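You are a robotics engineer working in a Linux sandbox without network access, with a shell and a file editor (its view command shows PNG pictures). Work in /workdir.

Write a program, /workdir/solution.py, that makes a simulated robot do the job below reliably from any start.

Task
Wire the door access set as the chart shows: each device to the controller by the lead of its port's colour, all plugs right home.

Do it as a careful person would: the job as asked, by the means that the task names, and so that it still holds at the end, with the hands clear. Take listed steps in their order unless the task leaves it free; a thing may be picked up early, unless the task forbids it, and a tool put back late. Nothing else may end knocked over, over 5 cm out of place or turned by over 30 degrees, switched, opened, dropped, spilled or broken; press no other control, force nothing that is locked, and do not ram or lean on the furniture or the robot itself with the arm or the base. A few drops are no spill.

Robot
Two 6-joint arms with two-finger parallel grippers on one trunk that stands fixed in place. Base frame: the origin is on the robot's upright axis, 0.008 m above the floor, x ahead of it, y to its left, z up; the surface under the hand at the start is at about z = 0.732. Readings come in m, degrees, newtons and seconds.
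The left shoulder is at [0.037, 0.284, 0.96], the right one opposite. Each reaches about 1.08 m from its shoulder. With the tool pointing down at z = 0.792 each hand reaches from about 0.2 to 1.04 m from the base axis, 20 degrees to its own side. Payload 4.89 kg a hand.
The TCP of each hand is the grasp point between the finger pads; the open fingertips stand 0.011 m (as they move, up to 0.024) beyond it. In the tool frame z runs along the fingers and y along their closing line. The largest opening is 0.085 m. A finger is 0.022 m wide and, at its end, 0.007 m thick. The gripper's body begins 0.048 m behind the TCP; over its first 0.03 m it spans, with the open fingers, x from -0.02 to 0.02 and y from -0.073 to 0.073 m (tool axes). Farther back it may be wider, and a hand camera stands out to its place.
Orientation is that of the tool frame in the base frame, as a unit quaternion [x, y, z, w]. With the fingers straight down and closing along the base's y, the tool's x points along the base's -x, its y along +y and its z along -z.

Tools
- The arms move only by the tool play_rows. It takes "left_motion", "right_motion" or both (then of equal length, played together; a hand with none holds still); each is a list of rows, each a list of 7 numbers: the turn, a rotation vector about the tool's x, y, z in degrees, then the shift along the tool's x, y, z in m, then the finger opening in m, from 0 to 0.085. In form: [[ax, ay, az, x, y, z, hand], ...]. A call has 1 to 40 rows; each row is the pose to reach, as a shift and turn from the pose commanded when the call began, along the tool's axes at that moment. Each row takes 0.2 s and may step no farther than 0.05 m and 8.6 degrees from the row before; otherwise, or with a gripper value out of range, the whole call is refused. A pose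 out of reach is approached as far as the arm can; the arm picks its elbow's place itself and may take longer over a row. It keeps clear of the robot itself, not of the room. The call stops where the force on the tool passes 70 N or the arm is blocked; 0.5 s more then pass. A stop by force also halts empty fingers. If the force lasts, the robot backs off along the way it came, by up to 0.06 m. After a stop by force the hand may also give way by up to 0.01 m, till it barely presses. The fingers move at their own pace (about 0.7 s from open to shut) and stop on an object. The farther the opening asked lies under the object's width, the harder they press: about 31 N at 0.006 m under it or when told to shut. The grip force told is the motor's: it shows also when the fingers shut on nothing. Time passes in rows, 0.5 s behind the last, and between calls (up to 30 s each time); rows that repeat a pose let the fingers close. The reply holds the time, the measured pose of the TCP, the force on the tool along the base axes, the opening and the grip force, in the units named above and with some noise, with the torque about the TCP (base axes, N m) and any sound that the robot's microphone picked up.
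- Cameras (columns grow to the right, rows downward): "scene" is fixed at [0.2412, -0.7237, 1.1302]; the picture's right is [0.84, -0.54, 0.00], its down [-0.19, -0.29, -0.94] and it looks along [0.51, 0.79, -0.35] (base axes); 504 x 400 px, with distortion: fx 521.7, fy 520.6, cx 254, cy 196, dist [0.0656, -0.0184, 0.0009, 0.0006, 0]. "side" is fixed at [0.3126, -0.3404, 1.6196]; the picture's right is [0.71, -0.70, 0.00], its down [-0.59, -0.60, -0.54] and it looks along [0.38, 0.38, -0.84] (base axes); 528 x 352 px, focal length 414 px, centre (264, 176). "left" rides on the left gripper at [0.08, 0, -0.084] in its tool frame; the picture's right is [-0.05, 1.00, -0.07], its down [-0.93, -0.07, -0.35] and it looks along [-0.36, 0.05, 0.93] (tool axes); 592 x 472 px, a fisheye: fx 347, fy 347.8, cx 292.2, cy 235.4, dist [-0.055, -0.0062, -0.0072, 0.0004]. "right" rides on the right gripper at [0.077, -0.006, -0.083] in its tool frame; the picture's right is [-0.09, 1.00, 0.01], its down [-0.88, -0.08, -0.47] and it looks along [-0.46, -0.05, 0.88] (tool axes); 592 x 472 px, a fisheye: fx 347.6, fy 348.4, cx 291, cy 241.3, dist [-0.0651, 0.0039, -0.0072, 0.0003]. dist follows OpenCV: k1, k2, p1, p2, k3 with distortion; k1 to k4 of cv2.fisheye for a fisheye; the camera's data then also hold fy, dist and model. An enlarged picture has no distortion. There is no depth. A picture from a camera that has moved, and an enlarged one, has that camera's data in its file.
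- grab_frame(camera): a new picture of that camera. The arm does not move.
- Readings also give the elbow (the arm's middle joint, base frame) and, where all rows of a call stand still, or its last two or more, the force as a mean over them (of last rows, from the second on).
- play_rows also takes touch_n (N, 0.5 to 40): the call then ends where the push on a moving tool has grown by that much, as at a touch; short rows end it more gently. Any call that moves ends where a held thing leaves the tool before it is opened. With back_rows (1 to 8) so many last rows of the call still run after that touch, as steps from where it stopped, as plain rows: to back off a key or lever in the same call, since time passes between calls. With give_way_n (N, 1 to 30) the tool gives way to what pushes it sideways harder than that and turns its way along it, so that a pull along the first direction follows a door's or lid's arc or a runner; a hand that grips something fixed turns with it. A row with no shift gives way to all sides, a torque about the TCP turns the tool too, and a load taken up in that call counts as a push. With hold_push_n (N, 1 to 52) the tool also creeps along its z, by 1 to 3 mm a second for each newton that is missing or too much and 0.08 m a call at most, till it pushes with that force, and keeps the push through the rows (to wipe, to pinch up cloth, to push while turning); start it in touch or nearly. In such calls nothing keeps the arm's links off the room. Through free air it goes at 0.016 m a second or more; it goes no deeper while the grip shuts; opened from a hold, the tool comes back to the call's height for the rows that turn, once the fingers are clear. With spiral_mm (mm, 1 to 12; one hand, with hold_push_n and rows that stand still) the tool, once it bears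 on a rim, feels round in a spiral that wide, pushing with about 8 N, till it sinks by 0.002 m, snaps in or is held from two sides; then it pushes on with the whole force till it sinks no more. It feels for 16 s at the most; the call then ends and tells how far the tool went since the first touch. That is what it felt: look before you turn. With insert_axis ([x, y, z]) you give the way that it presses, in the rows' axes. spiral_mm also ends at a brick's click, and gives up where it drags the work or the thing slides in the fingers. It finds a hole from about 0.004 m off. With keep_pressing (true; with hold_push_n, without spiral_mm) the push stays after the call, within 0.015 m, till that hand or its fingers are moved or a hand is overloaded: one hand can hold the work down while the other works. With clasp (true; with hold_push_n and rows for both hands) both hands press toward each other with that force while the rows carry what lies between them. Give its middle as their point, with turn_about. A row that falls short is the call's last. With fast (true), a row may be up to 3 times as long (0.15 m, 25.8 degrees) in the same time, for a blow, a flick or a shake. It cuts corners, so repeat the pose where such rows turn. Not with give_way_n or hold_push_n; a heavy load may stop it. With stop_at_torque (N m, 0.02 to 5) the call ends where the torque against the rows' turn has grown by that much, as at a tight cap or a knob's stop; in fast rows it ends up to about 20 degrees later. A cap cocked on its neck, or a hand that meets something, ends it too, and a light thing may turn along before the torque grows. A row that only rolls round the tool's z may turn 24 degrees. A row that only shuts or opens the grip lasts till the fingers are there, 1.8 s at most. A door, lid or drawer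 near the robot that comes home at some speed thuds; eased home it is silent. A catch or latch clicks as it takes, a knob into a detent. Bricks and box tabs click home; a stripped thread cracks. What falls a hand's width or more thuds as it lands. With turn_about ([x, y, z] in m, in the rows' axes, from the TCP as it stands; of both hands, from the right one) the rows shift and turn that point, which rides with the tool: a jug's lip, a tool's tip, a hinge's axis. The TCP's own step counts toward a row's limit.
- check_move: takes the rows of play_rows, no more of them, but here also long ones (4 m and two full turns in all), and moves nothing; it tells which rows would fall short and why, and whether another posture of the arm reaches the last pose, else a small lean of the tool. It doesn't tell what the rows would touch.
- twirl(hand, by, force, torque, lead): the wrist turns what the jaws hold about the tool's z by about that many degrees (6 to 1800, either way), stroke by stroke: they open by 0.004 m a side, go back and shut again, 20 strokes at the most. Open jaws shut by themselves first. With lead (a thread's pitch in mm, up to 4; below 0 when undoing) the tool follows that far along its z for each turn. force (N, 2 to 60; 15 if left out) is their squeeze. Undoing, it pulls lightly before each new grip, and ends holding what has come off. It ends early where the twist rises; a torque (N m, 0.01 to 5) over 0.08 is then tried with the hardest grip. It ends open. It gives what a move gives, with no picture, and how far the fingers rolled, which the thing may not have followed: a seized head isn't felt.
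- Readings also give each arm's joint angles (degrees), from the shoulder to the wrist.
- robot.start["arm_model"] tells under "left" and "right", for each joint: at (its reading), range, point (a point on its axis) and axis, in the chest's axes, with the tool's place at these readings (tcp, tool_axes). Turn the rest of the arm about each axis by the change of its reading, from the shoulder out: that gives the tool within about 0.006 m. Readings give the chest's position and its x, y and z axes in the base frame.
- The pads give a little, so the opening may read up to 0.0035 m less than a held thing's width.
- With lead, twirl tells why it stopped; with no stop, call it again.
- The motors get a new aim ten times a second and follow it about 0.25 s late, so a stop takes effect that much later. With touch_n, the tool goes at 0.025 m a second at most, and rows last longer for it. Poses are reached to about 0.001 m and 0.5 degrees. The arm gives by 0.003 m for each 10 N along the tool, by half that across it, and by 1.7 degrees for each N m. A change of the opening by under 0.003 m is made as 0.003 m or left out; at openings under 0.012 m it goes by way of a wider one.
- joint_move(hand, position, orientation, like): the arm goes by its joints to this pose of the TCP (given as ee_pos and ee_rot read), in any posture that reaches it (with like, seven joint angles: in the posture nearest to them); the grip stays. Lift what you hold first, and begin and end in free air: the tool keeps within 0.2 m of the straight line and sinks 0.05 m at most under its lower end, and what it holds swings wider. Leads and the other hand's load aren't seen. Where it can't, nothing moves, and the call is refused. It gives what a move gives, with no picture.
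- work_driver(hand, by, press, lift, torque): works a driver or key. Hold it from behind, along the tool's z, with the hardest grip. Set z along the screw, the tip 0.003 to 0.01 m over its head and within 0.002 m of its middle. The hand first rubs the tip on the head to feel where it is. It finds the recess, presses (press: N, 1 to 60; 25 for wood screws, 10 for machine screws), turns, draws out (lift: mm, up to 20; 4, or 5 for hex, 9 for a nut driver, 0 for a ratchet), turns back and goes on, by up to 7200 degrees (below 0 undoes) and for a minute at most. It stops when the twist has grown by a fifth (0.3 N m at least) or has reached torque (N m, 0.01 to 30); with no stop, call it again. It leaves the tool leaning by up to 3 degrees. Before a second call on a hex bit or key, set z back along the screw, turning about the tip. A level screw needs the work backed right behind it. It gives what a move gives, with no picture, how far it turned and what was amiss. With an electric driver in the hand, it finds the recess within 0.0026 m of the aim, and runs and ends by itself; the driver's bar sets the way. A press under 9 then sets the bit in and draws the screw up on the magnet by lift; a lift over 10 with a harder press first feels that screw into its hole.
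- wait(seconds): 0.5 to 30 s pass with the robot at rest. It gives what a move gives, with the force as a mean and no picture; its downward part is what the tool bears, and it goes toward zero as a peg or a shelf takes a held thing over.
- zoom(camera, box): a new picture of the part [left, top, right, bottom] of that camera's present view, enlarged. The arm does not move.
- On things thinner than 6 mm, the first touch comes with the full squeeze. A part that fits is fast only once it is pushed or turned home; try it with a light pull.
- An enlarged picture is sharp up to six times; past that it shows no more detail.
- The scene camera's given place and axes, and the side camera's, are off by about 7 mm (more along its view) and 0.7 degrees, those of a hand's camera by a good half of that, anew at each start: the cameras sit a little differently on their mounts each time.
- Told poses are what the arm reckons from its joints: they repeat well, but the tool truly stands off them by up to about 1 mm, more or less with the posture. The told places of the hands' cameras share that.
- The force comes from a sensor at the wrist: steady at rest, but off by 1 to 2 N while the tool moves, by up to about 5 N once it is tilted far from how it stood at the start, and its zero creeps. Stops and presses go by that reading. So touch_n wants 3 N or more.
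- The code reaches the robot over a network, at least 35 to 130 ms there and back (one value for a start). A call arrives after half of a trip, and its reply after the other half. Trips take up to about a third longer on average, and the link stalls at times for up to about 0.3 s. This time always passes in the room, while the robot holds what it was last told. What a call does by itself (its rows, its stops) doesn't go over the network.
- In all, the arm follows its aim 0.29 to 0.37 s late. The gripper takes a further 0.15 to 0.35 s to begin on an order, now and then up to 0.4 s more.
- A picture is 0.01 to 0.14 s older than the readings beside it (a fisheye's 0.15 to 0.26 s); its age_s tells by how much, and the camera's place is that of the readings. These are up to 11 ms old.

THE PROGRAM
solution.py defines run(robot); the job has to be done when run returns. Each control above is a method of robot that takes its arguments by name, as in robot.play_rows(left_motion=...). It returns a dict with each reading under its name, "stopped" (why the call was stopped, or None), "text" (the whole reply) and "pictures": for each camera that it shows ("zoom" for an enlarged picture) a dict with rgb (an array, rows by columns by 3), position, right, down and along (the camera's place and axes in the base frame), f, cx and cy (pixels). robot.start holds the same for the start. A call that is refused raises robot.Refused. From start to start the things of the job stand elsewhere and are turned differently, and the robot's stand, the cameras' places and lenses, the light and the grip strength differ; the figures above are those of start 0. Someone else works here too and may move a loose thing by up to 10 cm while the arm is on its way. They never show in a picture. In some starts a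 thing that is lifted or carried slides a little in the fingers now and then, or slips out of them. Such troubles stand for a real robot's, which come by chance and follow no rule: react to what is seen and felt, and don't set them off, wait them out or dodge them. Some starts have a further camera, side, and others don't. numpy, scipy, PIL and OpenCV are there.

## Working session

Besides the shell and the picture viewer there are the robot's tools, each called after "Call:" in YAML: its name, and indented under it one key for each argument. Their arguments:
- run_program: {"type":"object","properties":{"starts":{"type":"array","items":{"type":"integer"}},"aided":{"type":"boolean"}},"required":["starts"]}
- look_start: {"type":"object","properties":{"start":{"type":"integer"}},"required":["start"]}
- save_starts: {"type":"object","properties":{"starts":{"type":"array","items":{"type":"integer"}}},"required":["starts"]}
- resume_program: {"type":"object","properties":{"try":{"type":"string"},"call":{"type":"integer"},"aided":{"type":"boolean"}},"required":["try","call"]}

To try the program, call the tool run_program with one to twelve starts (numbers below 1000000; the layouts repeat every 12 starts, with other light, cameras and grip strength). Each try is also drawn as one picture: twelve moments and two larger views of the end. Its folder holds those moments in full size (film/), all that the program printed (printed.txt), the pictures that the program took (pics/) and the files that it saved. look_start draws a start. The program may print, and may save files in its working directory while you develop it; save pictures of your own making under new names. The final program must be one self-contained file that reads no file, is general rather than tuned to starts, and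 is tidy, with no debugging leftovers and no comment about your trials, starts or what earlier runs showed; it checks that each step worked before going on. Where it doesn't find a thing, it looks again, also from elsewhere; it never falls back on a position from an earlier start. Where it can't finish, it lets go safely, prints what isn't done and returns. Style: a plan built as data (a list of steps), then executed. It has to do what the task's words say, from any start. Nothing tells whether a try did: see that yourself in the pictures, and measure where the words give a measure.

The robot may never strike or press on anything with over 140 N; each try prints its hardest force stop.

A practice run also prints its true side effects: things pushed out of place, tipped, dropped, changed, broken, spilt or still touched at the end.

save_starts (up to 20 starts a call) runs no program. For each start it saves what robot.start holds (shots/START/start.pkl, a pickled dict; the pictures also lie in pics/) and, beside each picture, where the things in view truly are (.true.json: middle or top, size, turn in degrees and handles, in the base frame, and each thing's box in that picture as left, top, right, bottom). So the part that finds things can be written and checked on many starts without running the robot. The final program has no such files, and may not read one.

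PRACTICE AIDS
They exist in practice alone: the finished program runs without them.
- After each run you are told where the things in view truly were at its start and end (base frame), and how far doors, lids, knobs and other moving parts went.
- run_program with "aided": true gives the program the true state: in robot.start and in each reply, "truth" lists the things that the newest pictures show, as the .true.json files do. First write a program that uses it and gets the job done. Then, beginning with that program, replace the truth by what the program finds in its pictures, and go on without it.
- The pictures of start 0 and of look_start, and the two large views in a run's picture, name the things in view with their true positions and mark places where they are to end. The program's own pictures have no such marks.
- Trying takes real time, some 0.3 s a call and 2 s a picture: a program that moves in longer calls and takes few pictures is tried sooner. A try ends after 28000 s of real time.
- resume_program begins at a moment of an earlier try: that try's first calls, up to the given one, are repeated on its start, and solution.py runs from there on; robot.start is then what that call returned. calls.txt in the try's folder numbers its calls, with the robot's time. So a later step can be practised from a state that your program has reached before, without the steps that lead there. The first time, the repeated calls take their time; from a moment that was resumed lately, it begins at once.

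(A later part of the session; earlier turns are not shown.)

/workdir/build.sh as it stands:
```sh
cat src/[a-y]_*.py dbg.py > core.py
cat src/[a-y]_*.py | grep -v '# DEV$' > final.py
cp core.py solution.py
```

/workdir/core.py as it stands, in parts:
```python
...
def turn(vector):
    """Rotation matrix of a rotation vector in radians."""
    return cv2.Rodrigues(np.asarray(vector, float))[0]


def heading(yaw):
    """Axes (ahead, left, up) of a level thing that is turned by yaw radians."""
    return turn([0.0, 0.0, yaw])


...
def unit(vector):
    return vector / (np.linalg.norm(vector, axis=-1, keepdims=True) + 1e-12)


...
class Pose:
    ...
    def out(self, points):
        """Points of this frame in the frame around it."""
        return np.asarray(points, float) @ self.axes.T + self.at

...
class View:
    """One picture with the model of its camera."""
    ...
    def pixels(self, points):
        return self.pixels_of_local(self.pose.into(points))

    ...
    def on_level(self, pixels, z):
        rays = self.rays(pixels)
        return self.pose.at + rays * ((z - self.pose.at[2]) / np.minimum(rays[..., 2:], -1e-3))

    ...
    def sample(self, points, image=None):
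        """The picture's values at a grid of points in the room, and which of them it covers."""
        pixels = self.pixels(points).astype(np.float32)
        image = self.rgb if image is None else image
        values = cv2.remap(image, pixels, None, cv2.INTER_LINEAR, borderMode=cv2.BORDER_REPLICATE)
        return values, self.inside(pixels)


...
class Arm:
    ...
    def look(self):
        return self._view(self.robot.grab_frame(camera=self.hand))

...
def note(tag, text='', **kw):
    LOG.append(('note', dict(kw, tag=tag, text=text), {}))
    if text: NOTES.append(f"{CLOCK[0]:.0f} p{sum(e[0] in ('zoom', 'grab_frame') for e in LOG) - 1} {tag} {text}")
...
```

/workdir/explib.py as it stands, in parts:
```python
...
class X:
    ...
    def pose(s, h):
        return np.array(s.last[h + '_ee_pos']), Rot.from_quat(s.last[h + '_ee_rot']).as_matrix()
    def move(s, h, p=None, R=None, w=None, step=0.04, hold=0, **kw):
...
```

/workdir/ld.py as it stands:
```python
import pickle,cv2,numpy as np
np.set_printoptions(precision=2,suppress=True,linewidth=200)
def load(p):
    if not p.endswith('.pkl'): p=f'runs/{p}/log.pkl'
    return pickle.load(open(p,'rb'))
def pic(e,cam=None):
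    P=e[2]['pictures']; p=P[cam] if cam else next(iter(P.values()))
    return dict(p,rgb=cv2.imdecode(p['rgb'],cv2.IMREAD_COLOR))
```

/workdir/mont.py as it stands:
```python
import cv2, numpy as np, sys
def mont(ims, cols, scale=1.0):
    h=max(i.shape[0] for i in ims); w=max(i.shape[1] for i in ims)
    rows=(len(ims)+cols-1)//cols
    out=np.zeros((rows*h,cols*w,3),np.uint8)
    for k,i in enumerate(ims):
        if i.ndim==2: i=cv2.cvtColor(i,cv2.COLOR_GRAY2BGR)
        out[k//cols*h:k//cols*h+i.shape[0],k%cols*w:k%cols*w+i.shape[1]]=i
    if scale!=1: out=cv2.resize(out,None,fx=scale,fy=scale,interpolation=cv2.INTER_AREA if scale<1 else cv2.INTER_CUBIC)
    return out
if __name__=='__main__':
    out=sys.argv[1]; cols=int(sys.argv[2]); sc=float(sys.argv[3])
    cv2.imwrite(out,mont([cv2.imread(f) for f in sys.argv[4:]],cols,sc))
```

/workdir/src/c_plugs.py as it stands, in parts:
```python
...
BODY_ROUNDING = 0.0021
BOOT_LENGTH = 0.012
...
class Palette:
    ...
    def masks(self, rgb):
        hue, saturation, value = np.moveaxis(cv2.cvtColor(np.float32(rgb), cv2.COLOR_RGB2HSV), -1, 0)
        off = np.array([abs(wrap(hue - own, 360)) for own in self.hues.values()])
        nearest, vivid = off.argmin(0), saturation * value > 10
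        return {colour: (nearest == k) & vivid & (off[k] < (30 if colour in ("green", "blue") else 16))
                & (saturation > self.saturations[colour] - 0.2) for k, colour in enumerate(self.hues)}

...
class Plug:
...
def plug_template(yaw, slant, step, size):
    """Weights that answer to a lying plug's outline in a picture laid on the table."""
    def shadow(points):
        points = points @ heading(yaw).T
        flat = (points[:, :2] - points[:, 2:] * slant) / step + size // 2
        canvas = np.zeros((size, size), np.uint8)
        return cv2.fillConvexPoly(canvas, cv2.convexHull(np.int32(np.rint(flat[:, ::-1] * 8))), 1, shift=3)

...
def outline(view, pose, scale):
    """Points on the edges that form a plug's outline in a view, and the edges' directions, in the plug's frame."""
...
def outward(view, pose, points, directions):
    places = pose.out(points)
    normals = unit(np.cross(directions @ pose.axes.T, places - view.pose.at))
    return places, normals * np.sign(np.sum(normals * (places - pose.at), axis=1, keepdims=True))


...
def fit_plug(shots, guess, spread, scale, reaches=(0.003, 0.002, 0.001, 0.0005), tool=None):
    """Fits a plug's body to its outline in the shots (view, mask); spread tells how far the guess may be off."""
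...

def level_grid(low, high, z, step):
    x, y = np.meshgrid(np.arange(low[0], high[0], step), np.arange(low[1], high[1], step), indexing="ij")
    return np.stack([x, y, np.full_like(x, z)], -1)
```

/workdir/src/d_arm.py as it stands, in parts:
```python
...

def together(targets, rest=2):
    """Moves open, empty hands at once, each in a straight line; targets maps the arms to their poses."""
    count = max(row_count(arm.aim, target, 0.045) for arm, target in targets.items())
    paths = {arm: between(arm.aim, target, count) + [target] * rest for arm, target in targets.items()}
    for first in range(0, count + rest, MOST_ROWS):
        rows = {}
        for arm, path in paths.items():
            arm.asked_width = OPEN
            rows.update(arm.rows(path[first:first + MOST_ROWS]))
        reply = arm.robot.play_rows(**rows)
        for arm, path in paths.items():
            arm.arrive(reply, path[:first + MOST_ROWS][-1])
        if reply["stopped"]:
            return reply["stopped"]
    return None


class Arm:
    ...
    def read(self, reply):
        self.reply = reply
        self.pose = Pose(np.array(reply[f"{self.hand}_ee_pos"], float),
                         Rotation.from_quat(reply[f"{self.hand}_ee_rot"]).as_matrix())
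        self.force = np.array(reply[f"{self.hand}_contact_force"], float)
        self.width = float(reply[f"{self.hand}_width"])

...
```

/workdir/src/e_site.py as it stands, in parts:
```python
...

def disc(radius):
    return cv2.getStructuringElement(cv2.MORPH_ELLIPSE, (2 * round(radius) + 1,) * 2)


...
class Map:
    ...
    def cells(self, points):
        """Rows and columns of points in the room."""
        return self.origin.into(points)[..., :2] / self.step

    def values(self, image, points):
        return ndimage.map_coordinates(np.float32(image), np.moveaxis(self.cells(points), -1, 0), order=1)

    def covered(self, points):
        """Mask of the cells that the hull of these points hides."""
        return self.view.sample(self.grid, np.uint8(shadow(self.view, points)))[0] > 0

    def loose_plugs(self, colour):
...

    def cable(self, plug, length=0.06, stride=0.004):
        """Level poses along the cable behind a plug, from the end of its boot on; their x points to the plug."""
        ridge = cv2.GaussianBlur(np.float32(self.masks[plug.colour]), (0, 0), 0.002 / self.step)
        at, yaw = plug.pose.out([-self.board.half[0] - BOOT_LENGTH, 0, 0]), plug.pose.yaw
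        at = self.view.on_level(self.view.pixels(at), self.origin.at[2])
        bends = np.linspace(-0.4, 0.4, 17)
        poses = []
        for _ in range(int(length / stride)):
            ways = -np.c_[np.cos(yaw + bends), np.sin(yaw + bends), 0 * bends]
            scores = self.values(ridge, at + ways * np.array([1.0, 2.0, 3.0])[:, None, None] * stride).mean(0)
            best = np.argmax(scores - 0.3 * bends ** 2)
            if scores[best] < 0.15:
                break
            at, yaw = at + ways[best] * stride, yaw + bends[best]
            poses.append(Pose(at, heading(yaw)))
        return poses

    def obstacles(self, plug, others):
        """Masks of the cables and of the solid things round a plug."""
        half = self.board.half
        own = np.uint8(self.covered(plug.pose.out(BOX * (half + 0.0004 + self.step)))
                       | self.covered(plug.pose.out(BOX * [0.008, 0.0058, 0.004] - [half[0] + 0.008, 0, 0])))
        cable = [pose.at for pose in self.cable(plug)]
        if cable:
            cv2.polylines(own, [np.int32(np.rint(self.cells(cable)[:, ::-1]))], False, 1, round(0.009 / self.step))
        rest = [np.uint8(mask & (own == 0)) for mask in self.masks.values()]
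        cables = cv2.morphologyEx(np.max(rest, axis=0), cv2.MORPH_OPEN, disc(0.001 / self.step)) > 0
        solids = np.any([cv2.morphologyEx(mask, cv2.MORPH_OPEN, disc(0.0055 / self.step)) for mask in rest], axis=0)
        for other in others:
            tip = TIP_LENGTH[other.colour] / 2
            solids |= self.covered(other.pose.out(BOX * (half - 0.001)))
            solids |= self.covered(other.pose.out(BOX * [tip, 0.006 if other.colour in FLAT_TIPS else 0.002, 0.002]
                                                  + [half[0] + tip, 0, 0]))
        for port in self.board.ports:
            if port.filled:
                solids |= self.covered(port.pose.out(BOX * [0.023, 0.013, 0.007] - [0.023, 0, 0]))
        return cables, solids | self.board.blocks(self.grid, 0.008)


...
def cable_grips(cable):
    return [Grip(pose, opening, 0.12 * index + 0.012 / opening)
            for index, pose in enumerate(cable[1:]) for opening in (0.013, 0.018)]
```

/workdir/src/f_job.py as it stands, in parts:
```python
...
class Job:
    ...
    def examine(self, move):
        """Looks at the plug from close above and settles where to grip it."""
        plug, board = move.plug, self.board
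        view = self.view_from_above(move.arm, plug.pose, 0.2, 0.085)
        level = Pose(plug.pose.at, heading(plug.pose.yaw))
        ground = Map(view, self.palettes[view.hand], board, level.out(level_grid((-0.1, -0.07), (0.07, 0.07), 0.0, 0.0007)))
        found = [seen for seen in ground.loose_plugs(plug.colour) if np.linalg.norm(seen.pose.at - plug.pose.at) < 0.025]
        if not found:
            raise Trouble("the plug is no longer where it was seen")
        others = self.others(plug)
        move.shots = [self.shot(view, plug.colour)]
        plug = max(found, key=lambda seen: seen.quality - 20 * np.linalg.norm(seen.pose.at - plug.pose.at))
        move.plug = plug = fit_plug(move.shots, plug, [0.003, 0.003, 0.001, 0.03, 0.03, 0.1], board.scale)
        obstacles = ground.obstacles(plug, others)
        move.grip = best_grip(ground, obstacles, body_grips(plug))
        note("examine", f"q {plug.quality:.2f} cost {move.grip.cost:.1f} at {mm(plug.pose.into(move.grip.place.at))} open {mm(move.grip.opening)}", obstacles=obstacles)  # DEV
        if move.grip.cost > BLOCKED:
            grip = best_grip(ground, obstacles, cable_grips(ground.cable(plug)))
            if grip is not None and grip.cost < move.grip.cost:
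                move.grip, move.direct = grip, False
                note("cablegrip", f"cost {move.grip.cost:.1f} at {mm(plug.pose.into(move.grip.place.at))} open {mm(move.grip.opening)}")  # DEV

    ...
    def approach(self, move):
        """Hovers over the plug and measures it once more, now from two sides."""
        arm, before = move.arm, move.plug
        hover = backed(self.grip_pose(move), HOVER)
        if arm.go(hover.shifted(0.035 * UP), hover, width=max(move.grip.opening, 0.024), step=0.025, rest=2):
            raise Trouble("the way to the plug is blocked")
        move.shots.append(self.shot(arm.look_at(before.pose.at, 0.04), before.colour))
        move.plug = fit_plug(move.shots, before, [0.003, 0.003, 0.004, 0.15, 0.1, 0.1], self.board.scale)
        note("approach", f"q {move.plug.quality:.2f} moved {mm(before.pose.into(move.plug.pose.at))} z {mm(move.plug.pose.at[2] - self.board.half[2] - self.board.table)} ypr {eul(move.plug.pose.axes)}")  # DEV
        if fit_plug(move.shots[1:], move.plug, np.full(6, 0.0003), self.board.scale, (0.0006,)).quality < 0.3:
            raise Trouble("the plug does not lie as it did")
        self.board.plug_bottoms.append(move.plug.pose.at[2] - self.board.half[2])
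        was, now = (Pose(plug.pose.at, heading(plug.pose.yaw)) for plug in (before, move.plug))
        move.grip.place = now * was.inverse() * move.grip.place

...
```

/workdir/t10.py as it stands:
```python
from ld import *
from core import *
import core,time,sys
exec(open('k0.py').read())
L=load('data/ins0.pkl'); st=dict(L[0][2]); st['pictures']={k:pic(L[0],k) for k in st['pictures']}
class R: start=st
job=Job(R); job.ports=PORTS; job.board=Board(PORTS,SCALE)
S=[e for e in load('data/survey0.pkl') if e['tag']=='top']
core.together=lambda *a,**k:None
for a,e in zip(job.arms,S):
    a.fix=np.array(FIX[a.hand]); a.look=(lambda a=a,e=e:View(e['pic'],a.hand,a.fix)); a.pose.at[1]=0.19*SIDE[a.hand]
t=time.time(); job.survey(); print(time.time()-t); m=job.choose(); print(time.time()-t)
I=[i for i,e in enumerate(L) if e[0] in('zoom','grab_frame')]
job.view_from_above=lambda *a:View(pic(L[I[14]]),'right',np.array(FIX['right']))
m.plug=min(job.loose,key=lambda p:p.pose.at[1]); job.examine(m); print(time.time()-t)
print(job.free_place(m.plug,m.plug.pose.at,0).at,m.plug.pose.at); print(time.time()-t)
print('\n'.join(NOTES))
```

View /workdir/v/a.png

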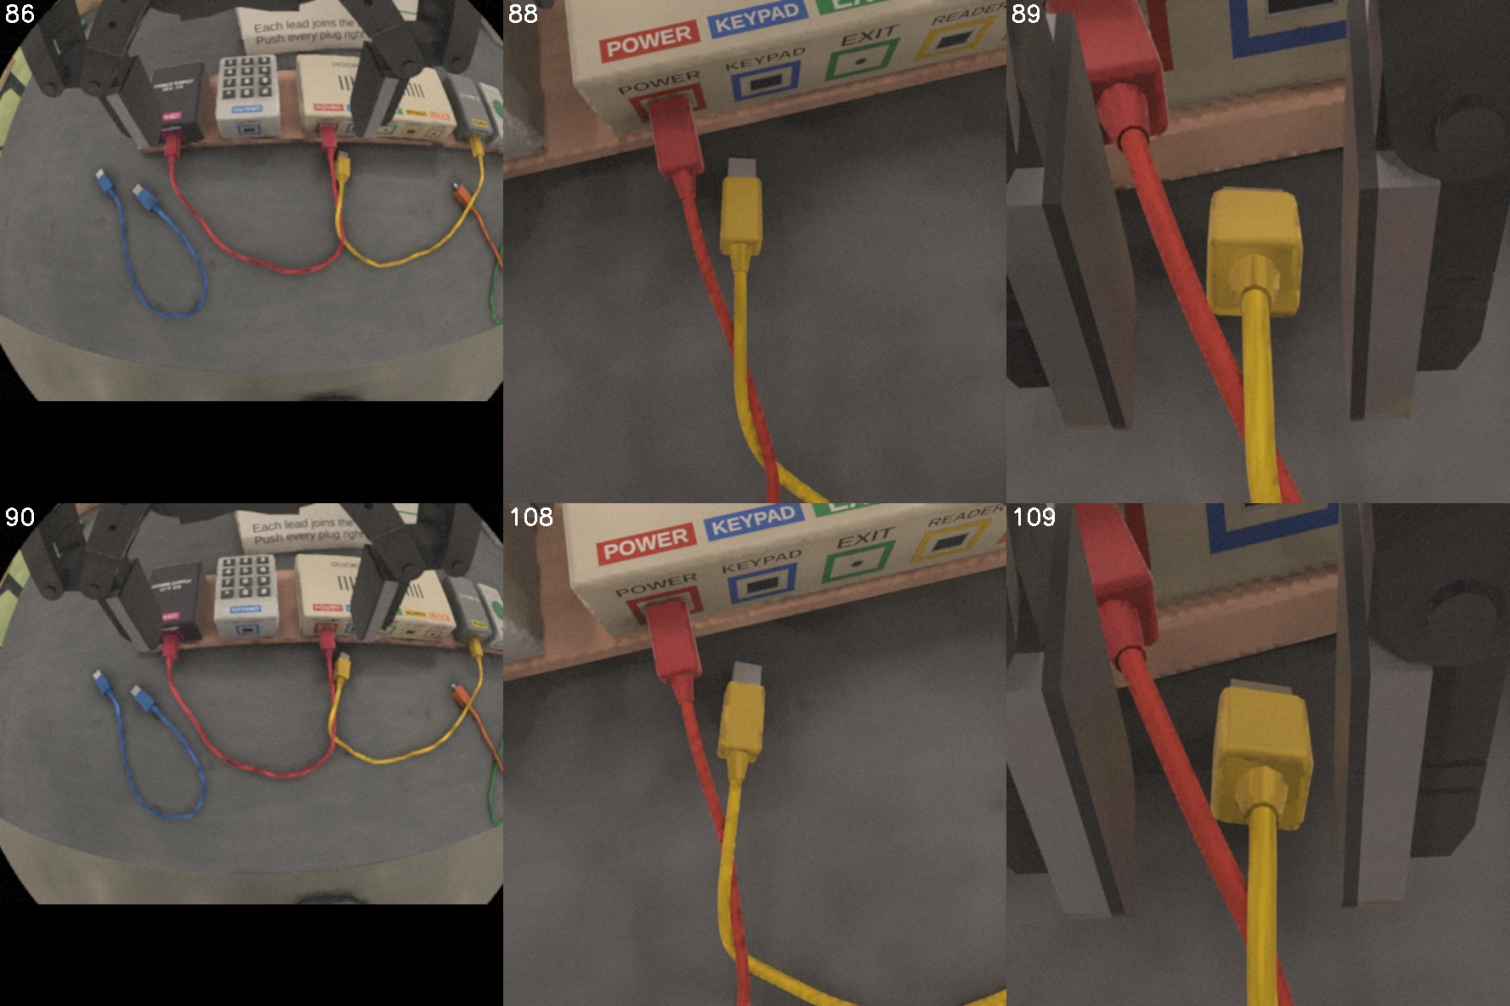

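```bash
cd /workdir && python3 - <<'E'
s=open('src/e_site.py').read()
a=s.index('def shadow('); b=s.index('def disc(')
s=s[:a]+s[b:]
s=s.replace('''        return self.view.sample(self.grid, np.uint8(shadow(self.view, points)))[0] > 0
''','''        hull = cv2.convexHull(np.int32(np.rint(self.cells(self.flattened(points))[:, ::-1] * 8)))
        return cv2.fillConvexPoly(np.zeros(self.seen.shape, np.uint8), hull, 1, shift=3) > 0
''')
s=s.replace('''    def values(self''','''    def flattened(self, points):
        """Where points in the room appear on the grid's level."""
        eye = self.view.pose.at
        return eye + (points - eye) * (self.origin.at[2] - eye[2]) / (points[..., 2:] - eye[2])

    def values(self''')
s=s.replace('''        at, yaw = plug.pose.out([-self.board.half[0] - BOOT_LENGTH, 0, 0]), plug.pose.yaw
        at = self.view.on_level(self.view.pixels(at), self.origin.at[2])
''','''        at, yaw = self.flattened(plug.pose.out([-self.board.half[0] - BOOT_LENGTH / 2, 0, 0])), plug.pose.yaw
''').replace("from the end of its boot on","from its boot on")
s=s.replace("rest = [np.uint8(mask & (own == 0)) for mask in self.masks.values()]","rest = [np.uint8(mask & ((own == 0) | (colour != plug.colour))) for colour, mask in self.masks.items()]")
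s=s.replace("enumerate(cable[1:])","enumerate(cable[1:-3])").replace("length=0.06,","length=0.08,")
open('src/e_site.py','w').write(s)
s=open('src/c_plugs.py').read()
s=s.replace('''def level_grid''','''def overlap(shots, pose, scale):
    """How well a pose's outline has the masks just inside it and not just outside it."""
    total = 0.0
    offsets = BODY_ROUNDING + np.array([-0.003, -0.0018, -0.0006, 0.0006, 0.0018, 0.003])
    for view, mask in shots:
        places, normals = outward(view, pose, *outline(view, pose, scale))
        total -= np.mean(view.sample(places[:, None] + normals[:, None] * offsets[:, None], mask)[0] * np.sign(offsets - BODY_ROUNDING))
    return 2 * total / len(shots)


def fit_raised_plug(shots, guess, scale):
    """Fits a plug that may be propped up, tilted or rolled; it lies on the first view's line of sight to the guess."""
    sight, level = unit(shots[0][0].pose.at - guess.pose.at), heading(guess.pose.yaw)
    poses = [Pose(guess.pose.at + sight * rise, level @ turn([0, pitch, 0]) @ turn([roll, 0, 0]))
             for rise in np.arange(-0.003, 0.045, 0.003) for pitch in (-0.4, -0.2, 0.0, 0.2, 0.4)
             for roll in (0.0, -0.5, 0.5, np.pi / 2)]
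    best = sorted(poses, key=lambda pose: -overlap(shots, pose, scale))[:4]
    fits = [fit_plug(shots, Plug(guess.colour, pose), [0.003, 0.003, 0.003, 0.25, 0.15, 0.1], scale) for pose in best]
    return max(fits, key=lambda plug: plug.quality)


def level_grid''')
open('src/c_plugs.py','w').write(s)
s=open('src/f_job.py').read()
s=s.replace('''        note("approach",''','''        if move.plug.quality < 0.7:
            note("flatfit", f"q {move.plug.quality:.2f}")  # DEV
            move.plug = max(move.plug, fit_raised_plug(move.shots, before, self.board.scale), key=lambda fit: fit.quality)
        note("approach",''').replace("step=0.025, rest=2)","step=0.025, rest=3)").replace("level_grid((-0.1, -0.07)","level_grid((-0.11, -0.07)")
open('src/f_job.py','w').write(s)
s=open('src/d_arm.py').read()
s=s.replace("def together(targets, rest=2):","def together(targets, rest=3):")
open('src/d_arm.py','w').write(s)
E
sh build.sh; python3 t10.py
```

```text
1.520843744277954
1.8611340522766113
2.0554873943328857
[ 0.69 -0.32  0.74] [ 0.69 -0.31  0.74]
2.077151298522949
0 p-1 loose r0.99 r0.98 o1.00 o0.99 y0.99 y0.96 g1.00 g1.00 b1.00 b0.99
0 p-1 choose red port of the device left lean 0.2 direct True at [0.7  0.04] yaw -42 | r1.5 r7.0 o5.1 o4.6 y9.5 y7.3 g4.3 g5.0 b7.9 b2.4
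0 p-1 examine q 0.87 cost 1.4 at [-2.0, -1.6, 0.0] open 22.8
```

Call:
run_program:
  starts: [0,1,2,3,4,5]

```text
start 0: the program ran to its end; ended at 477 s after 318 calls; force stops 0; side effects: none; picture: runs/008_start0/film.png
truly, at the start (base frame, m): blue lead middle [0.678, 0.205, 0.735]; blue plug middle [0.794, 0.266, 0.739], turned -85.0 degrees; blue plug middle [0.77, 0.198, 0.739], turned -59.0 degrees; red lead middle [0.61, 0.044, 0.735]; red plug middle [0.701, 0.04, 0.739], turned -130.0 degrees; red plug middle [0.698, -0.055, 0.739], turned -147.0 degrees; yellow lead middle [0.717, -0.066, 0.735]; yellow plug middle [0.822, -0.072, 0.739], turned -114.0 degrees; yellow plug middle [0.824, -0.101, 0.739], turned -89.0 degrees; orange lead middle [0.665, -0.238, 0.735]; orange plug middle [0.768, -0.161, 0.739], turned -82.0 degrees; orange plug middle [0.772, -0.277, 0.739], turned -78.0 degrees; green lead middle [0.569, -0.288, 0.733]; green plug middle [0.663, -0.233, 0.739], turned -85.0 degrees; green plug middle [0.695, -0.313, 0.739], turned -85.0 degrees
truly, at the end (base frame, m): blue lead middle [0.796, 0.096, 0.763]; blue plug middle [0.844, 0.094, 0.766], turned -93.0 degrees; blue plug middle [0.84, -0.033, 0.766], turned -93.0 degrees; red lead middle [0.741, 0.094, 0.748]; red plug middle [0.845, 0.187, 0.766], turned -91.0 degrees; red plug middle [0.839, 0.006, 0.766], turned -92.0 degrees; yellow lead middle [0.723, -0.144, 0.741]; yellow plug middle [0.825, -0.073, 0.739], turned -93.0 degrees; yellow plug middle [0.833, -0.23, 0.765], turned -92.0 degrees; orange lead middle [0.738, -0.262, 0.748]; orange plug middle [0.834, -0.151, 0.766], turned -92.0 degrees; orange plug middle [0.827,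 -0.38, 0.766], turned -92.0 degrees; green lead middle [0.741, -0.19, 0.751]; green plug middle [0.839, -0.073, 0.766], turned -91.0 degrees; green plug middle [0.831, -0.305, 0.766], turned -92.0 degrees
yellow port of the controller: the plug is no longer where it was seen
yellow port of the controller: the plug is no longer where it was seen
yellow port of the controller: the plug is no longer where it was seen
yellow port of the controller: the plug is no longer where it was seen
yellow port of the controller: the plug is no longer where it was seen
yellow port of the controller: the plug is no longer where it was seen
yellow port of the controller: the plug is no longer where it was seen
yellow port of the controller: the plug is no longer where it was seen
yellow port of the controller: the plug is no longer where it was seen
yellow port of the controller: the plug is no longer where it was seen
yellow port of the controller: the plug is no longer where it was seen
Not done: yellow port of the controller

start 1: the program ran to its end; ended at 486 s after 306 calls; force stops 0; side effects: none; picture: runs/008_start1/film.png
truly, at the start (base frame, m): blue lead middle [0.614, 0.157, 0.751]; blue plug middle [0.73, 0.212, 0.755], turned -85.0 degrees; blue plug middle [0.717, 0.1, 0.755], turned -93.0 degrees; red lead middle [0.7, 0.118, 0.751]; red plug middle [0.817, 0.16, 0.755], turned -96.0 degrees; red plug middle [0.794, 0.085, 0.755], turned -72.0 degrees; yellow lead middle [0.711, -0.026, 0.752]; yellow plug middle [0.809, -0.024, 0.755], turned -124.0 degrees; yellow plug middle [0.806, -0.121, 0.755], turned -122.0 degrees; orange lead middle [0.639, -0.079, 0.751]; orange plug middle [0.734, -0.049, 0.755], turned -106.0 degrees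; orange plug middle [0.758, -0.116, 0.755], turned -90.0 degrees; green lead middle [0.644, -0.281, 0.751]; green plug middle [0.721, -0.163, 0.755], turned -57.0 degrees; green plug middle [0.767, -0.366, 0.755], turned -105.0 degrees
truly, at the end (base frame, m): blue lead middle [0.751, 0.05, 0.761]; blue plug middle [0.851, 0.123, 0.781], turned -85.0 degrees; blue plug middle [0.86, -0.005, 0.781], turned -86.0 degrees; red lead middle [0.749, 0.117, 0.763]; red plug middle [0.843, 0.215, 0.781], turned -86.0 degrees; red plug middle [0.856, 0.033, 0.781], turned -86.0 degrees; yellow lead middle [0.764, -0.146, 0.764]; yellow plug middle [0.866, -0.082, 0.781], turned -86.0 degrees; yellow plug middle [0.874, -0.201, 0.781], turned -86.0 degrees; orange lead middle [0.783, -0.234, 0.764]; orange plug middle [0.867, -0.121, 0.781], turned -86.0 degrees; orange plug middle [0.883, -0.35, 0.781], turned -87.0 degrees; green lead middle [0.777, -0.176, 0.762]; green plug middle [0.863, -0.044, 0.781], turned -85.0 degrees; green plug middle [0.849, -0.306, 0.755], turned -118.0 degrees
Not done: green port of the device

start 2: the program ran to its end; ended at 547 s after 350 calls; force stops 0; side effects: none; picture: runs/008_start2/film.png
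truly, at the start (base frame, m): blue lead middle [0.604, 0.176, 0.733]; blue plug middle [0.706, 0.145, 0.74], turned -126.0 degrees; blue plug middle [0.696, 0.108, 0.74], turned -113.0 degrees; red lead middle [0.657, -0.021, 0.737]; red plug middle [0.773, 0.01, 0.74], turned -97.0 degrees; red plug middle [0.753, -0.092, 0.74], turned -104.0 degrees; yellow lead middle [0.681, -0.076, 0.736]; yellow plug middle [0.793, -0.009, 0.74], turned -78.0 degrees; yellow plug middle [0.786, -0.138, 0.74], turned -91.0 degrees; orange lead middle [0.726, -0.083, 0.738]; orange plug middle [0.85, -0.016, 0.74], turned -69.0 degrees; orange plug middle [0.806, -0.176, 0.74], turned -111.0 degrees; green lead middle [0.648, -0.4, 0.736]; green plug middle [0.754, -0.324, 0.74], turned -82.0 degrees; green plug middle [0.743, -0.436, 0.74], turned -38.0 degrees
truly, at the end (base frame, m): blue lead middle [0.78, 0.069, 0.75]; blue plug middle [0.882, 0.102, 0.767], turned -93.0 degrees; blue plug middle [0.876, -0.026, 0.767], turned -94.0 degrees; red lead middle [0.78, 0.102, 0.751]; red plug middle [0.884, 0.195, 0.766], turned -92.0 degrees; red plug middle [0.876, 0.012, 0.767], turned -93.0 degrees; yellow lead middle [0.734, -0.218, 0.744]; yellow plug middle [0.868, -0.222, 0.767], turned -93.0 degrees; yellow plug middle [0.788, -0.181, 0.74], turned -40.0 degrees; orange lead middle [0.772, -0.251, 0.75]; orange plug middle [0.869, -0.142, 0.767], turned -92.0 degrees; orange plug middle [0.859, -0.372, 0.767], turned -93.0 degrees; green lead middle [0.778, -0.168, 0.749]; green plug middle [0.875, -0.065, 0.767], turned -92.0 degrees; green plug middle [0.865, -0.297, 0.767], turned -93.0 degrees
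Not done: yellow port of the controller

start 3: the program ran to its end; ended at 712 s after 405 calls; force stops 0; side effects: none; picture: runs/008_start3/film.png
truly, at the start (base frame, m): blue lead middle [0.722, 0.458, 0.741]; blue plug middle [0.864, 0.483, 0.745], turned -96.0 degrees; blue plug middle [0.783, 0.404, 0.745], turned -64.0 degrees; red lead middle [0.641, 0.23, 0.742]; red plug middle [0.727, 0.329, 0.745], turned -72.0 degrees; red plug middle [0.749, 0.21, 0.745], turned -56.0 degrees; yellow lead middle [0.644, 0.135, 0.741]; yellow plug middle [0.768, 0.173, 0.745], turned -86.0 degrees; yellow plug middle [0.739, 0.101, 0.745], turned -91.0 degrees; orange lead middle [0.697, -0.047, 0.742]; orange plug middle [0.79, 0.026, 0.745], turned -77.0 degrees; orange plug middle [0.813, -0.071, 0.745], turned -77.0 degrees; green lead middle [0.652, -0.116, 0.741]; green plug middle [0.772, -0.121, 0.745], turned -118.0 degrees; green plug middle [0.728, -0.21, 0.745], turned -116.0 degrees
truly, at the end (base frame, m): blue lead middle [0.795, 0.178, 0.761]; blue plug middle [0.847, 0.305, 0.771], turned -85.0 degrees; blue plug middle [0.854, 0.178, 0.771], turned -88.0 degrees; red lead middle [0.767, 0.046, 0.757]; red plug middle [0.849, 0.215, 0.771], turned -83.0 degrees; red plug middle [0.734, -0.137, 0.746], turned -131.0 degrees; yellow lead middle [0.755, 0.039, 0.751]; yellow plug middle [0.858, 0.1, 0.771], turned -87.0 degrees; yellow plug middle [0.864, -0.018, 0.771], turned -87.0 degrees; orange lead middle [0.802, 0.229, 0.768]; orange plug middle [0.841, 0.398, 0.771], turned -86.0 degrees; orange plug middle [0.858, 0.063, 0.771], turned -88.0 degrees; green lead middle [0.769, 0.019, 0.755]; green plug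 middle [0.857, 0.139, 0.771], turned -87.0 degrees; green plug middle [0.869, -0.092, 0.771], turned -87.0 degrees
blue port of the device: the fingers met something beside the plug
red port of the device: the lead is caught
red port of the device: the lead is caught
red port of the device: the lead is caught
red port of the device: the lead is caught
red port of the device: the lead is caught
red port of the device: the lead is caught
red port of the device: the lead is caught
red port of the device: the lead is caught
red port of the device: the lead is caught
red port of the device: the lead is caught
Not done: red port of the device

start 4: the program ran to its end; ended at 559 s after 354 calls; force stops 0; side effects: none; picture: runs/008_start4/film.png
truly, at the start (base frame, m): blue lead middle [0.71, 0.256, 0.737]; blue plug middle [0.805, 0.315, 0.741], turned -76.0 degrees; blue plug middle [0.832, 0.205, 0.741], turned -98.0 degrees; red lead middle [0.618, 0.052, 0.736]; red plug middle [0.732, 0.106, 0.741], turned -75.0 degrees; red plug middle [0.719, 0.005, 0.742], turned -88.0 degrees; yellow lead middle [0.719, 0.005, 0.738]; yellow plug middle [0.821, 0.014, 0.741], turned -120.0 degrees; yellow plug middle [0.821, -0.038, 0.741], turned -65.0 degrees; orange lead middle [0.638, -0.077, 0.737]; orange plug middle [0.765, -0.017, 0.741], turned -85.0 degrees; orange plug middle [0.719, -0.157, 0.741], turned -84.0 degrees; green lead middle [0.704, -0.172, 0.738]; green plug middle [0.835, -0.135, 0.741], turned -102.0 degrees; green plug middle [0.78, -0.267, 0.741], turned -108.0 degrees
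truly, at the end (base frame, m): blue lead middle [0.768, 0.138, 0.75]; blue plug middle [0.868, 0.173, 0.768], turned -90.0 degrees; blue plug middle [0.867, 0.046, 0.767], turned -92.0 degrees; red lead middle [0.766, 0.168, 0.752]; red plug middle [0.867, 0.266, 0.768], turned -90.0 degrees; red plug middle [0.866, 0.085, 0.768], turned -90.0 degrees; yellow lead middle [0.764, -0.074, 0.749]; yellow plug middle [0.868, -0.033, 0.768], turned -90.0 degrees; yellow plug middle [0.867, -0.15, 0.767], turned -92.0 degrees; orange lead middle [0.774, -0.169, 0.752]; orange plug middle [0.865, -0.072, 0.767], turned -89.0 degrees; orange plug middle [0.864, -0.299, 0.767], turned -93.0 degrees; green lead middle [0.777, -0.124, 0.756]; green plug middle [0.868, 0.006, 0.768], turned -90.0 degrees; green plug middle [0.866, -0.226, 0.768], turned -90.0 degrees
green port of the controller: the lead is caught
green port of the controller: the fingers met something beside the plug
green port of the controller: the lead is caught
green port of the controller: the plug has shifted in the fingers
All ten plugs are home.

start 5: the program ran to its end; ended at 476 s after 319 calls; force stops 1, the hardest at 87 N; side effects: none; picture: runs/008_start5/film.png
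truly, at the start (base frame, m): blue lead middle [0.626, 0.1, 0.74]; blue plug middle [0.68, 0.166, 0.745], turned -95.0 degrees; blue plug middle [0.769, 0.103, 0.745], turned -63.0 degrees; red lead middle [0.723, 0.089, 0.742]; red plug middle [0.836, 0.156, 0.745], turned -102.0 degrees; red plug middle [0.815, 0.058, 0.745], turned -102.0 degrees; yellow lead middle [0.708, -0.077, 0.742]; yellow plug middle [0.771, -0.036, 0.745], turned -111.0 degrees; yellow plug middle [0.849, -0.093, 0.745], turned -78.0 degrees; orange lead middle [0.65, -0.141, 0.741]; orange plug middle [0.766, -0.1, 0.745], turned -84.0 degrees; orange plug middle [0.74, -0.181, 0.745], turned -58.0 degrees; green lead middle [0.702, -0.341, 0.741]; green plug middle [0.838, -0.314, 0.745], turned -103.0 degrees; green plug middle [0.777, -0.418, 0.745], turned -95.0 degrees
truly, at the end (base frame, m): blue lead middle [0.76, 0.045, 0.756]; blue plug middle [0.867, 0.092, 0.772], turned -92.0 degrees; blue plug middle [0.864, -0.035, 0.772], turned -91.0 degrees; red lead middle [0.77, 0.072, 0.76]; red plug middle [0.867, 0.185, 0.772], turned -92.0 degrees; red plug middle [0.864, 0.005, 0.772], turned -91.0 degrees; yellow lead middle [0.754, -0.169, 0.756]; yellow plug middle [0.862, -0.115, 0.772], turned -91.0 degrees; yellow plug middle [0.859, -0.232, 0.772], turned -91.0 degrees; orange lead middle [0.82, -0.269, 0.767]; orange plug middle [0.859, -0.155, 0.772], turned -89.0 degrees; orange plug middle [0.854, -0.381, 0.773], turned -95.0 degrees; green lead middle [0.766, -0.184, 0.759]; green plug middle [0.863, -0.075, 0.772], turned -92.0 degrees; green plug middle [0.855, -0.307, 0.772], turned -91.0 degrees
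yellow port of the device: the fingers met something beside the plug
yellow port of the device: the lead is caught
All ten plugs are home.
```

```bash
cd /workdir; ls runs | tail -7; for s in 0 1 2 3 4 5; do echo "== $s"; grep -E " ports |SOUND|STOP|SPIRAL|NOSNAP" runs/008_start$s/notes.txt | cut -c1-220 | head -8; done; echo; grep -h " push " runs/008_start[245]/notes.txt | cut -d' ' -f4- | cut -c1-120
```

```text
007_start8
008_start0
008_start1
008_start2
008_start3
008_start4
008_start5
== 0
32 p25 ports n 50 scale 0.981 mis 0.006
== 1
35 p25 ports n 46 scale 0.968 mis 0.006
112 p35 push 14.1:1 13.9:15 13.9:22 side [-2.  4.] NOSNAP
127 p36 STOP stopped in row 5 (right hand): it sank and bears again, or is held from two sides; the commanded pose is now the measured one
127 p36 SPIRAL [6.4, 0.6, -4.2] stopped in row 5 (right hand): it sank and bears again, or is held from two sides; the commanded pose is now the measured one
144 p36 push 10.1:11 10.1:19 10.0:27 9.8:33 9.7:40 9.5:44 8.4:47 6.6:48 4.8:48 2.8:48 1.0:48 -0.7:49 -2.8:49 -5.2:48 side [-2.  7.] NOSNAP
== 2
32 p25 ports n 44 scale 0.959 mis 0.006
442 p78 push 11.8:-0 8.7:-0 5.9:2 5.7:15 5.5:19 5.1:24 4.7:30 4.3:33 2.2:35 0.7:35 -1.4:35 -2.6:34 -3.6:33 -4.0:35 -4.0:52 side [-6. 10.] NOSNAP
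499 p87 push 12.1:-0 11.8:10 11.7:17 side [-2.  3.] NOSNAP
513 p88 STOP stopped in row 5 (right hand): it sank and bears again, or is held from two sides; the commanded pose is now the measured one
513 p88 SPIRAL [11.3, -0.3, 0.8] stopped in row 5 (right hand): it sank and bears again, or is held from two sides; the commanded pose is now the measured one
== 3
34 p25 ports n 43 scale 0.964 mis 0.005
== 4
34 p25 ports n 49 scale 0.981 mis 0.009
426 p78 STOP stopped in row 2 (right hand): the held thing left the tool; the commanded pose is now the measured one
== 5
32 p25 ports n 48 scale 0.997 mis 0.007
420 p78 STOP stopped in row 6 (right hand): the force on the tool passed its limit at 87 N (the readings are from after the stop); the commanded pose is now the measured one

13.4:0 10.5:2 7.4:3 4.8:7 2.0:9 -0.4:14! -0.4:17 side [-1.  2.] 
13.1:0 10.1:3 6.5:4 5.0:10 2.4:11 -0.4:11! -0.4:14 side [-3.  4.] 
8.4:1 6.2:5 4.5:11 2.4:10 -0.2:15! -0.2:17 side [1. 2.] 
8.4:-0 6.7:3 4.3:7 1.1:9 -0.4:16! -0.4:21 side [-1.  2.] 
12.5:0 9.8:2 6.7:5 4.5:9 1.1:10 -0.7:16! -0.7:18 side [1. 0.] 
12.6:0 9.8:3 7.1:4 5.2:10 3.7:15 3.6:19 3.4:23 -0.6:18! -0.6:24 side [3. 4.] 
9.1:0 7.3:7 5.4:13 4.7:18 4.1:22 0.1:15! -0.0:19 side [1. 5.] 
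9.2:-0 7.6:4 5.4:10 4.8:15 3.9:18 1.3:15 -0.5:17! -0.5:21 side [-3.  3.] 
11.8:-0 8.7:-0 5.9:2 5.7:15 5.5:19 5.1:24 4.7:30 4.3:33 2.2:35 0.7:35 -1.4:35 -2.6:34 -3.6:33 -4.0:35 -4.0:52 side [-6. 
12.1:-0 11.8:10 11.7:17 side [-2.  3.] NOSNAP
4.0:14 3.9:19 3.8:23 -1.4:15! -1.6:19 side [-2.  4.] 
12.1:1 9.6:5 6.7:7 4.7:12 1.9:10! 1.4:12 side [0. 1.] 
12.0:-0 9.9:3 6.6:4 4.5:11 4.4:15 1.8:11 -0.1:13! -0.2:18 side [3. 3.] 
9.1:2 7.9:10 4.5:12 2.2:10 0.6:11! 0.2:13 side [0. 3.] 
9.0:0 6.6:5 4.9:10 0.7:9! 0.1:9 side [1. 2.] 
11.8:0 8.9:3 6.1:5 4.2:10 0.0:10! -0.4:13 side [-0.  2.] 
12.2:0 9.4:4 6.6:5 4.7:11 2.7:10 0.9:9! 0.0:12 side [-2.  3.] 
8.6:1 7.1:7 5.0:13 4.2:18 3.3:22 -0.2:16! -0.5:17 side [-2.  3.] 
9.1:2 6.9:7 5.6:14 4.6:17 2.4:16 0.4:17! 0.1:19 side [-1.  5.] 
13.1:0 11.2:5 9.8:10 6.4:13 5.4:17 4.9:20 1.7:16! 1.3:17 side [-1.  5.] 
12.7:-0 10.0:3 7.1:4 5.1:9 2.1:11 -0.2:11! -0.2:15 side [4. 2.] 
9.0:0 6.8:5 4.6:11 3.9:13 2.4:14 -0.5:15! -0.6:20 side [0. 3.] 
9.0:2 7.4:7 4.8:13 1.5:10! 1.3:10 side [-0.  3.] 
11.3:3 9.5:7 6.3:7 4.6:15 4.1:18 0.6:13! -0.1:14 side [5. 2.] 
12.3:-0 9.5:4 6.6:4 5.2:10 1.4:11! 0.4:10 side [2. 3.] 
13.5:1 10.9:6 7.5:5 6.0:13 5.1:17 4.4:20 0.8:16! 0.6:18 side [-7.  4.] 
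13.5:0 10.3:2 7.1:4 4.5:8 2.8:13 2.4:16 1.8:21 1.4:28 1.3:34 0.7:39 -0.1:41 -0.9:45 -1.3:50 -1.9:56! side [-3.  9.] 
8.9:2 6.3:6 4.3:12 2.2:12 0.7:12! 0.3:15 side [3. 3.] 
8.9:2 7.0:8 5.5:13 4.5:18 1.6:15! 0.7:15 side [2. 1.] 
12.3:-0 10.0:4 6.5:5 5.3:11 3.9:15 3.8:21 -0.3:14! -0.4:18 side [-3.  4.] 
12.2:0 9.2:3 6.6:8 5.3:13 3.9:16 1.5:15 0.2:17! 0.1:19 side [-1.  5.] 
```

```bash
cd /workdir && cat > sv.py <<'E'
# ortho views of the surveys of runs: sv.py cols RUN:sel RUN:sel ...
import sys
from ld import *
from core import *
from mont import mont
ims=[]
for a in sys.argv[2:]:
    run,sel=a.split(':',1); L=load(run)
    n=[e[1] for e in L if e[1].get('tag')=='ports'][0]; P=np.array([p[2] for p in n['ports']]); c=(P[0]+P[-1])/2
    I=[i for i,e in enumerate(L) if e[1].get('tag')=='survey']; pics=[i for i,e in enumerate(L) if e[0] in('zoom','grab_frame')]
    for i in np.atleast_1d(eval(f'np.array(I)[{sel}]')):
        J=[j for j in pics if j>i][:2]; V=[View(pic(L[j]),L[j][1]['camera'],n['fixes'][L[j][1]['camera']]) for j in J]
        st=0.0015 if int(sys.argv[1])>2 else 0.001
        g=level_grid((c[0]-0.3,c[1]-0.4),(c[0]+0.06,c[1]+0.4),c[2]-0.02,st); out=np.zeros(g.shape,np.uint8); seam=(V[0].pose.at[1]+V[1].pose.at[1])/2
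        for v in V:
            rgb,seen=v.sample(g); m=seen&((g[...,1]>seam)==(v.pose.at[1]>seam)); out[m]=rgb[m]
        im=np.uint8(255*(out[::-1,::-1,::-1]/255.)**0.7).copy(); cv2.putText(im,f'{run} p{pics.index(J[1])}',(5,im.shape[0]-6),0,0.5,(255,255,255),1)
        lo=[e[1] for e in L[i:] if e[1].get('tag')=='loose'][0]
        for col,at,yaw in lo['plugs']:
            f=lambda p:(int((g[-1,-1,1]-p[1])/st),int((g[-1,-1,0]-p[0])/st))
            cv2.line(im,f(at),f(at+0.02*heading(yaw)[:,0]),(0,0,0),1); cv2.circle(im,f(at),2,(255,255,255),-1)
        ims.append(im)
cv2.imwrite('v/a.png',mont(ims,int(sys.argv[1])))
E
python3 sv.py 2 008_start0:-1 008_start1:-1 008_start2:-1 008_start3:-1 008_start4:-1 008_start5:-1; for s in 0 1 2; do grep -v inspect runs/008_start$s/notes.txt | tail -9 | cut -c1-160; echo; done
```

```text
425 p90 choose yellow port of the controller right lean 0.2 direct True at [ 0.821 -0.067] yaw 12 | y16.0
431 p93 loose y0.77
431 p93 choose yellow port of the controller right lean 0.2 direct True at [ 0.821 -0.067] yaw 12 | y18.0
437 p96 loose y0.80
437 p96 choose yellow port of the controller right lean 0.2 direct True at [ 0.822 -0.077] yaw -6 | y20.0
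443 p99 loose y0.79
443 p99 choose yellow port of the controller right lean 0.2 direct True at [ 0.821 -0.068] yaw 12 | y22.0
449 p102 loose y0.78
449 p102 choose yellow port of the controller right lean 0.2 direct True at [ 0.821 -0.068] yaw 12 | y24.0

424 p73 choose yellow port of the device right lean 0.2 direct True at [ 0.853 -0.156] yaw 0 | y-2.3
428 p74 examine q 0.44 cost 0.6 at [-2.0, -1.0, 0.0] open 24.0
431 p75 flatfit q 0.65
431 p75 approach q 0.65 moved [0.2, 0.0, -0.6] z -0.4 ypr [1.6, 1.2, 0.2]
435 p75 down off [-0.5, -0.5, -0.2] F [-0.5 -0.4 -0.1] w 23.6
436 p75 shut w 15.5 F [-0.2 -0.5  0.4] held [-3.2, 1.4, 20.6] grip 37.4
443 p75 carry w 15.5 F [-0.3 -0.1 -0.4] 
443 p76 hold q 0.62 by [-0.1, 0.8, 0.1] [0.0, -0.1, -0.0]
455 p76 push 11.6:0 9.8:5 6.6:7 5.1:15 2.2:11 0.5:13! 0.4:16 side [-1.  4.] 

481 p86 down off [-0.5, -0.3, 0.3] F [ 0.4  0.  -0.1] w 26.0
483 p86 shut w 15.2 F [ 0.  -0.5  0.2] held [-2.8, 0.5, 20.9] grip 36.8
492 p86 carry w 15.2 F [ 0.1 -0.9 -0.1] 
492 p87 hold q 0.66 by [0.4, -1.4, 0.4] [-0.1, 3.9, 0.0]
499 p87 push 12.1:-0 11.8:10 11.7:17 side [-2.  3.] NOSNAP
501 p88 hold q 0.66 by [0.3, -0.0, 0.4] [0.0, -0.0, -0.0]
513 p88 STOP stopped in row 5 (right hand): it sank and bears again, or is held from two sides; the commanded pose is now the measured one
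513 p88 SPIRAL [11.3, -0.3, 0.8] stopped in row 5 (right hand): it sank and bears again, or is held from two sides; the commanded pose is now the measured one
518 p88 push 4.0:14 3.9:19 3.8:23 -1.4:15! -1.6:19 side [-2.  4.] 
```

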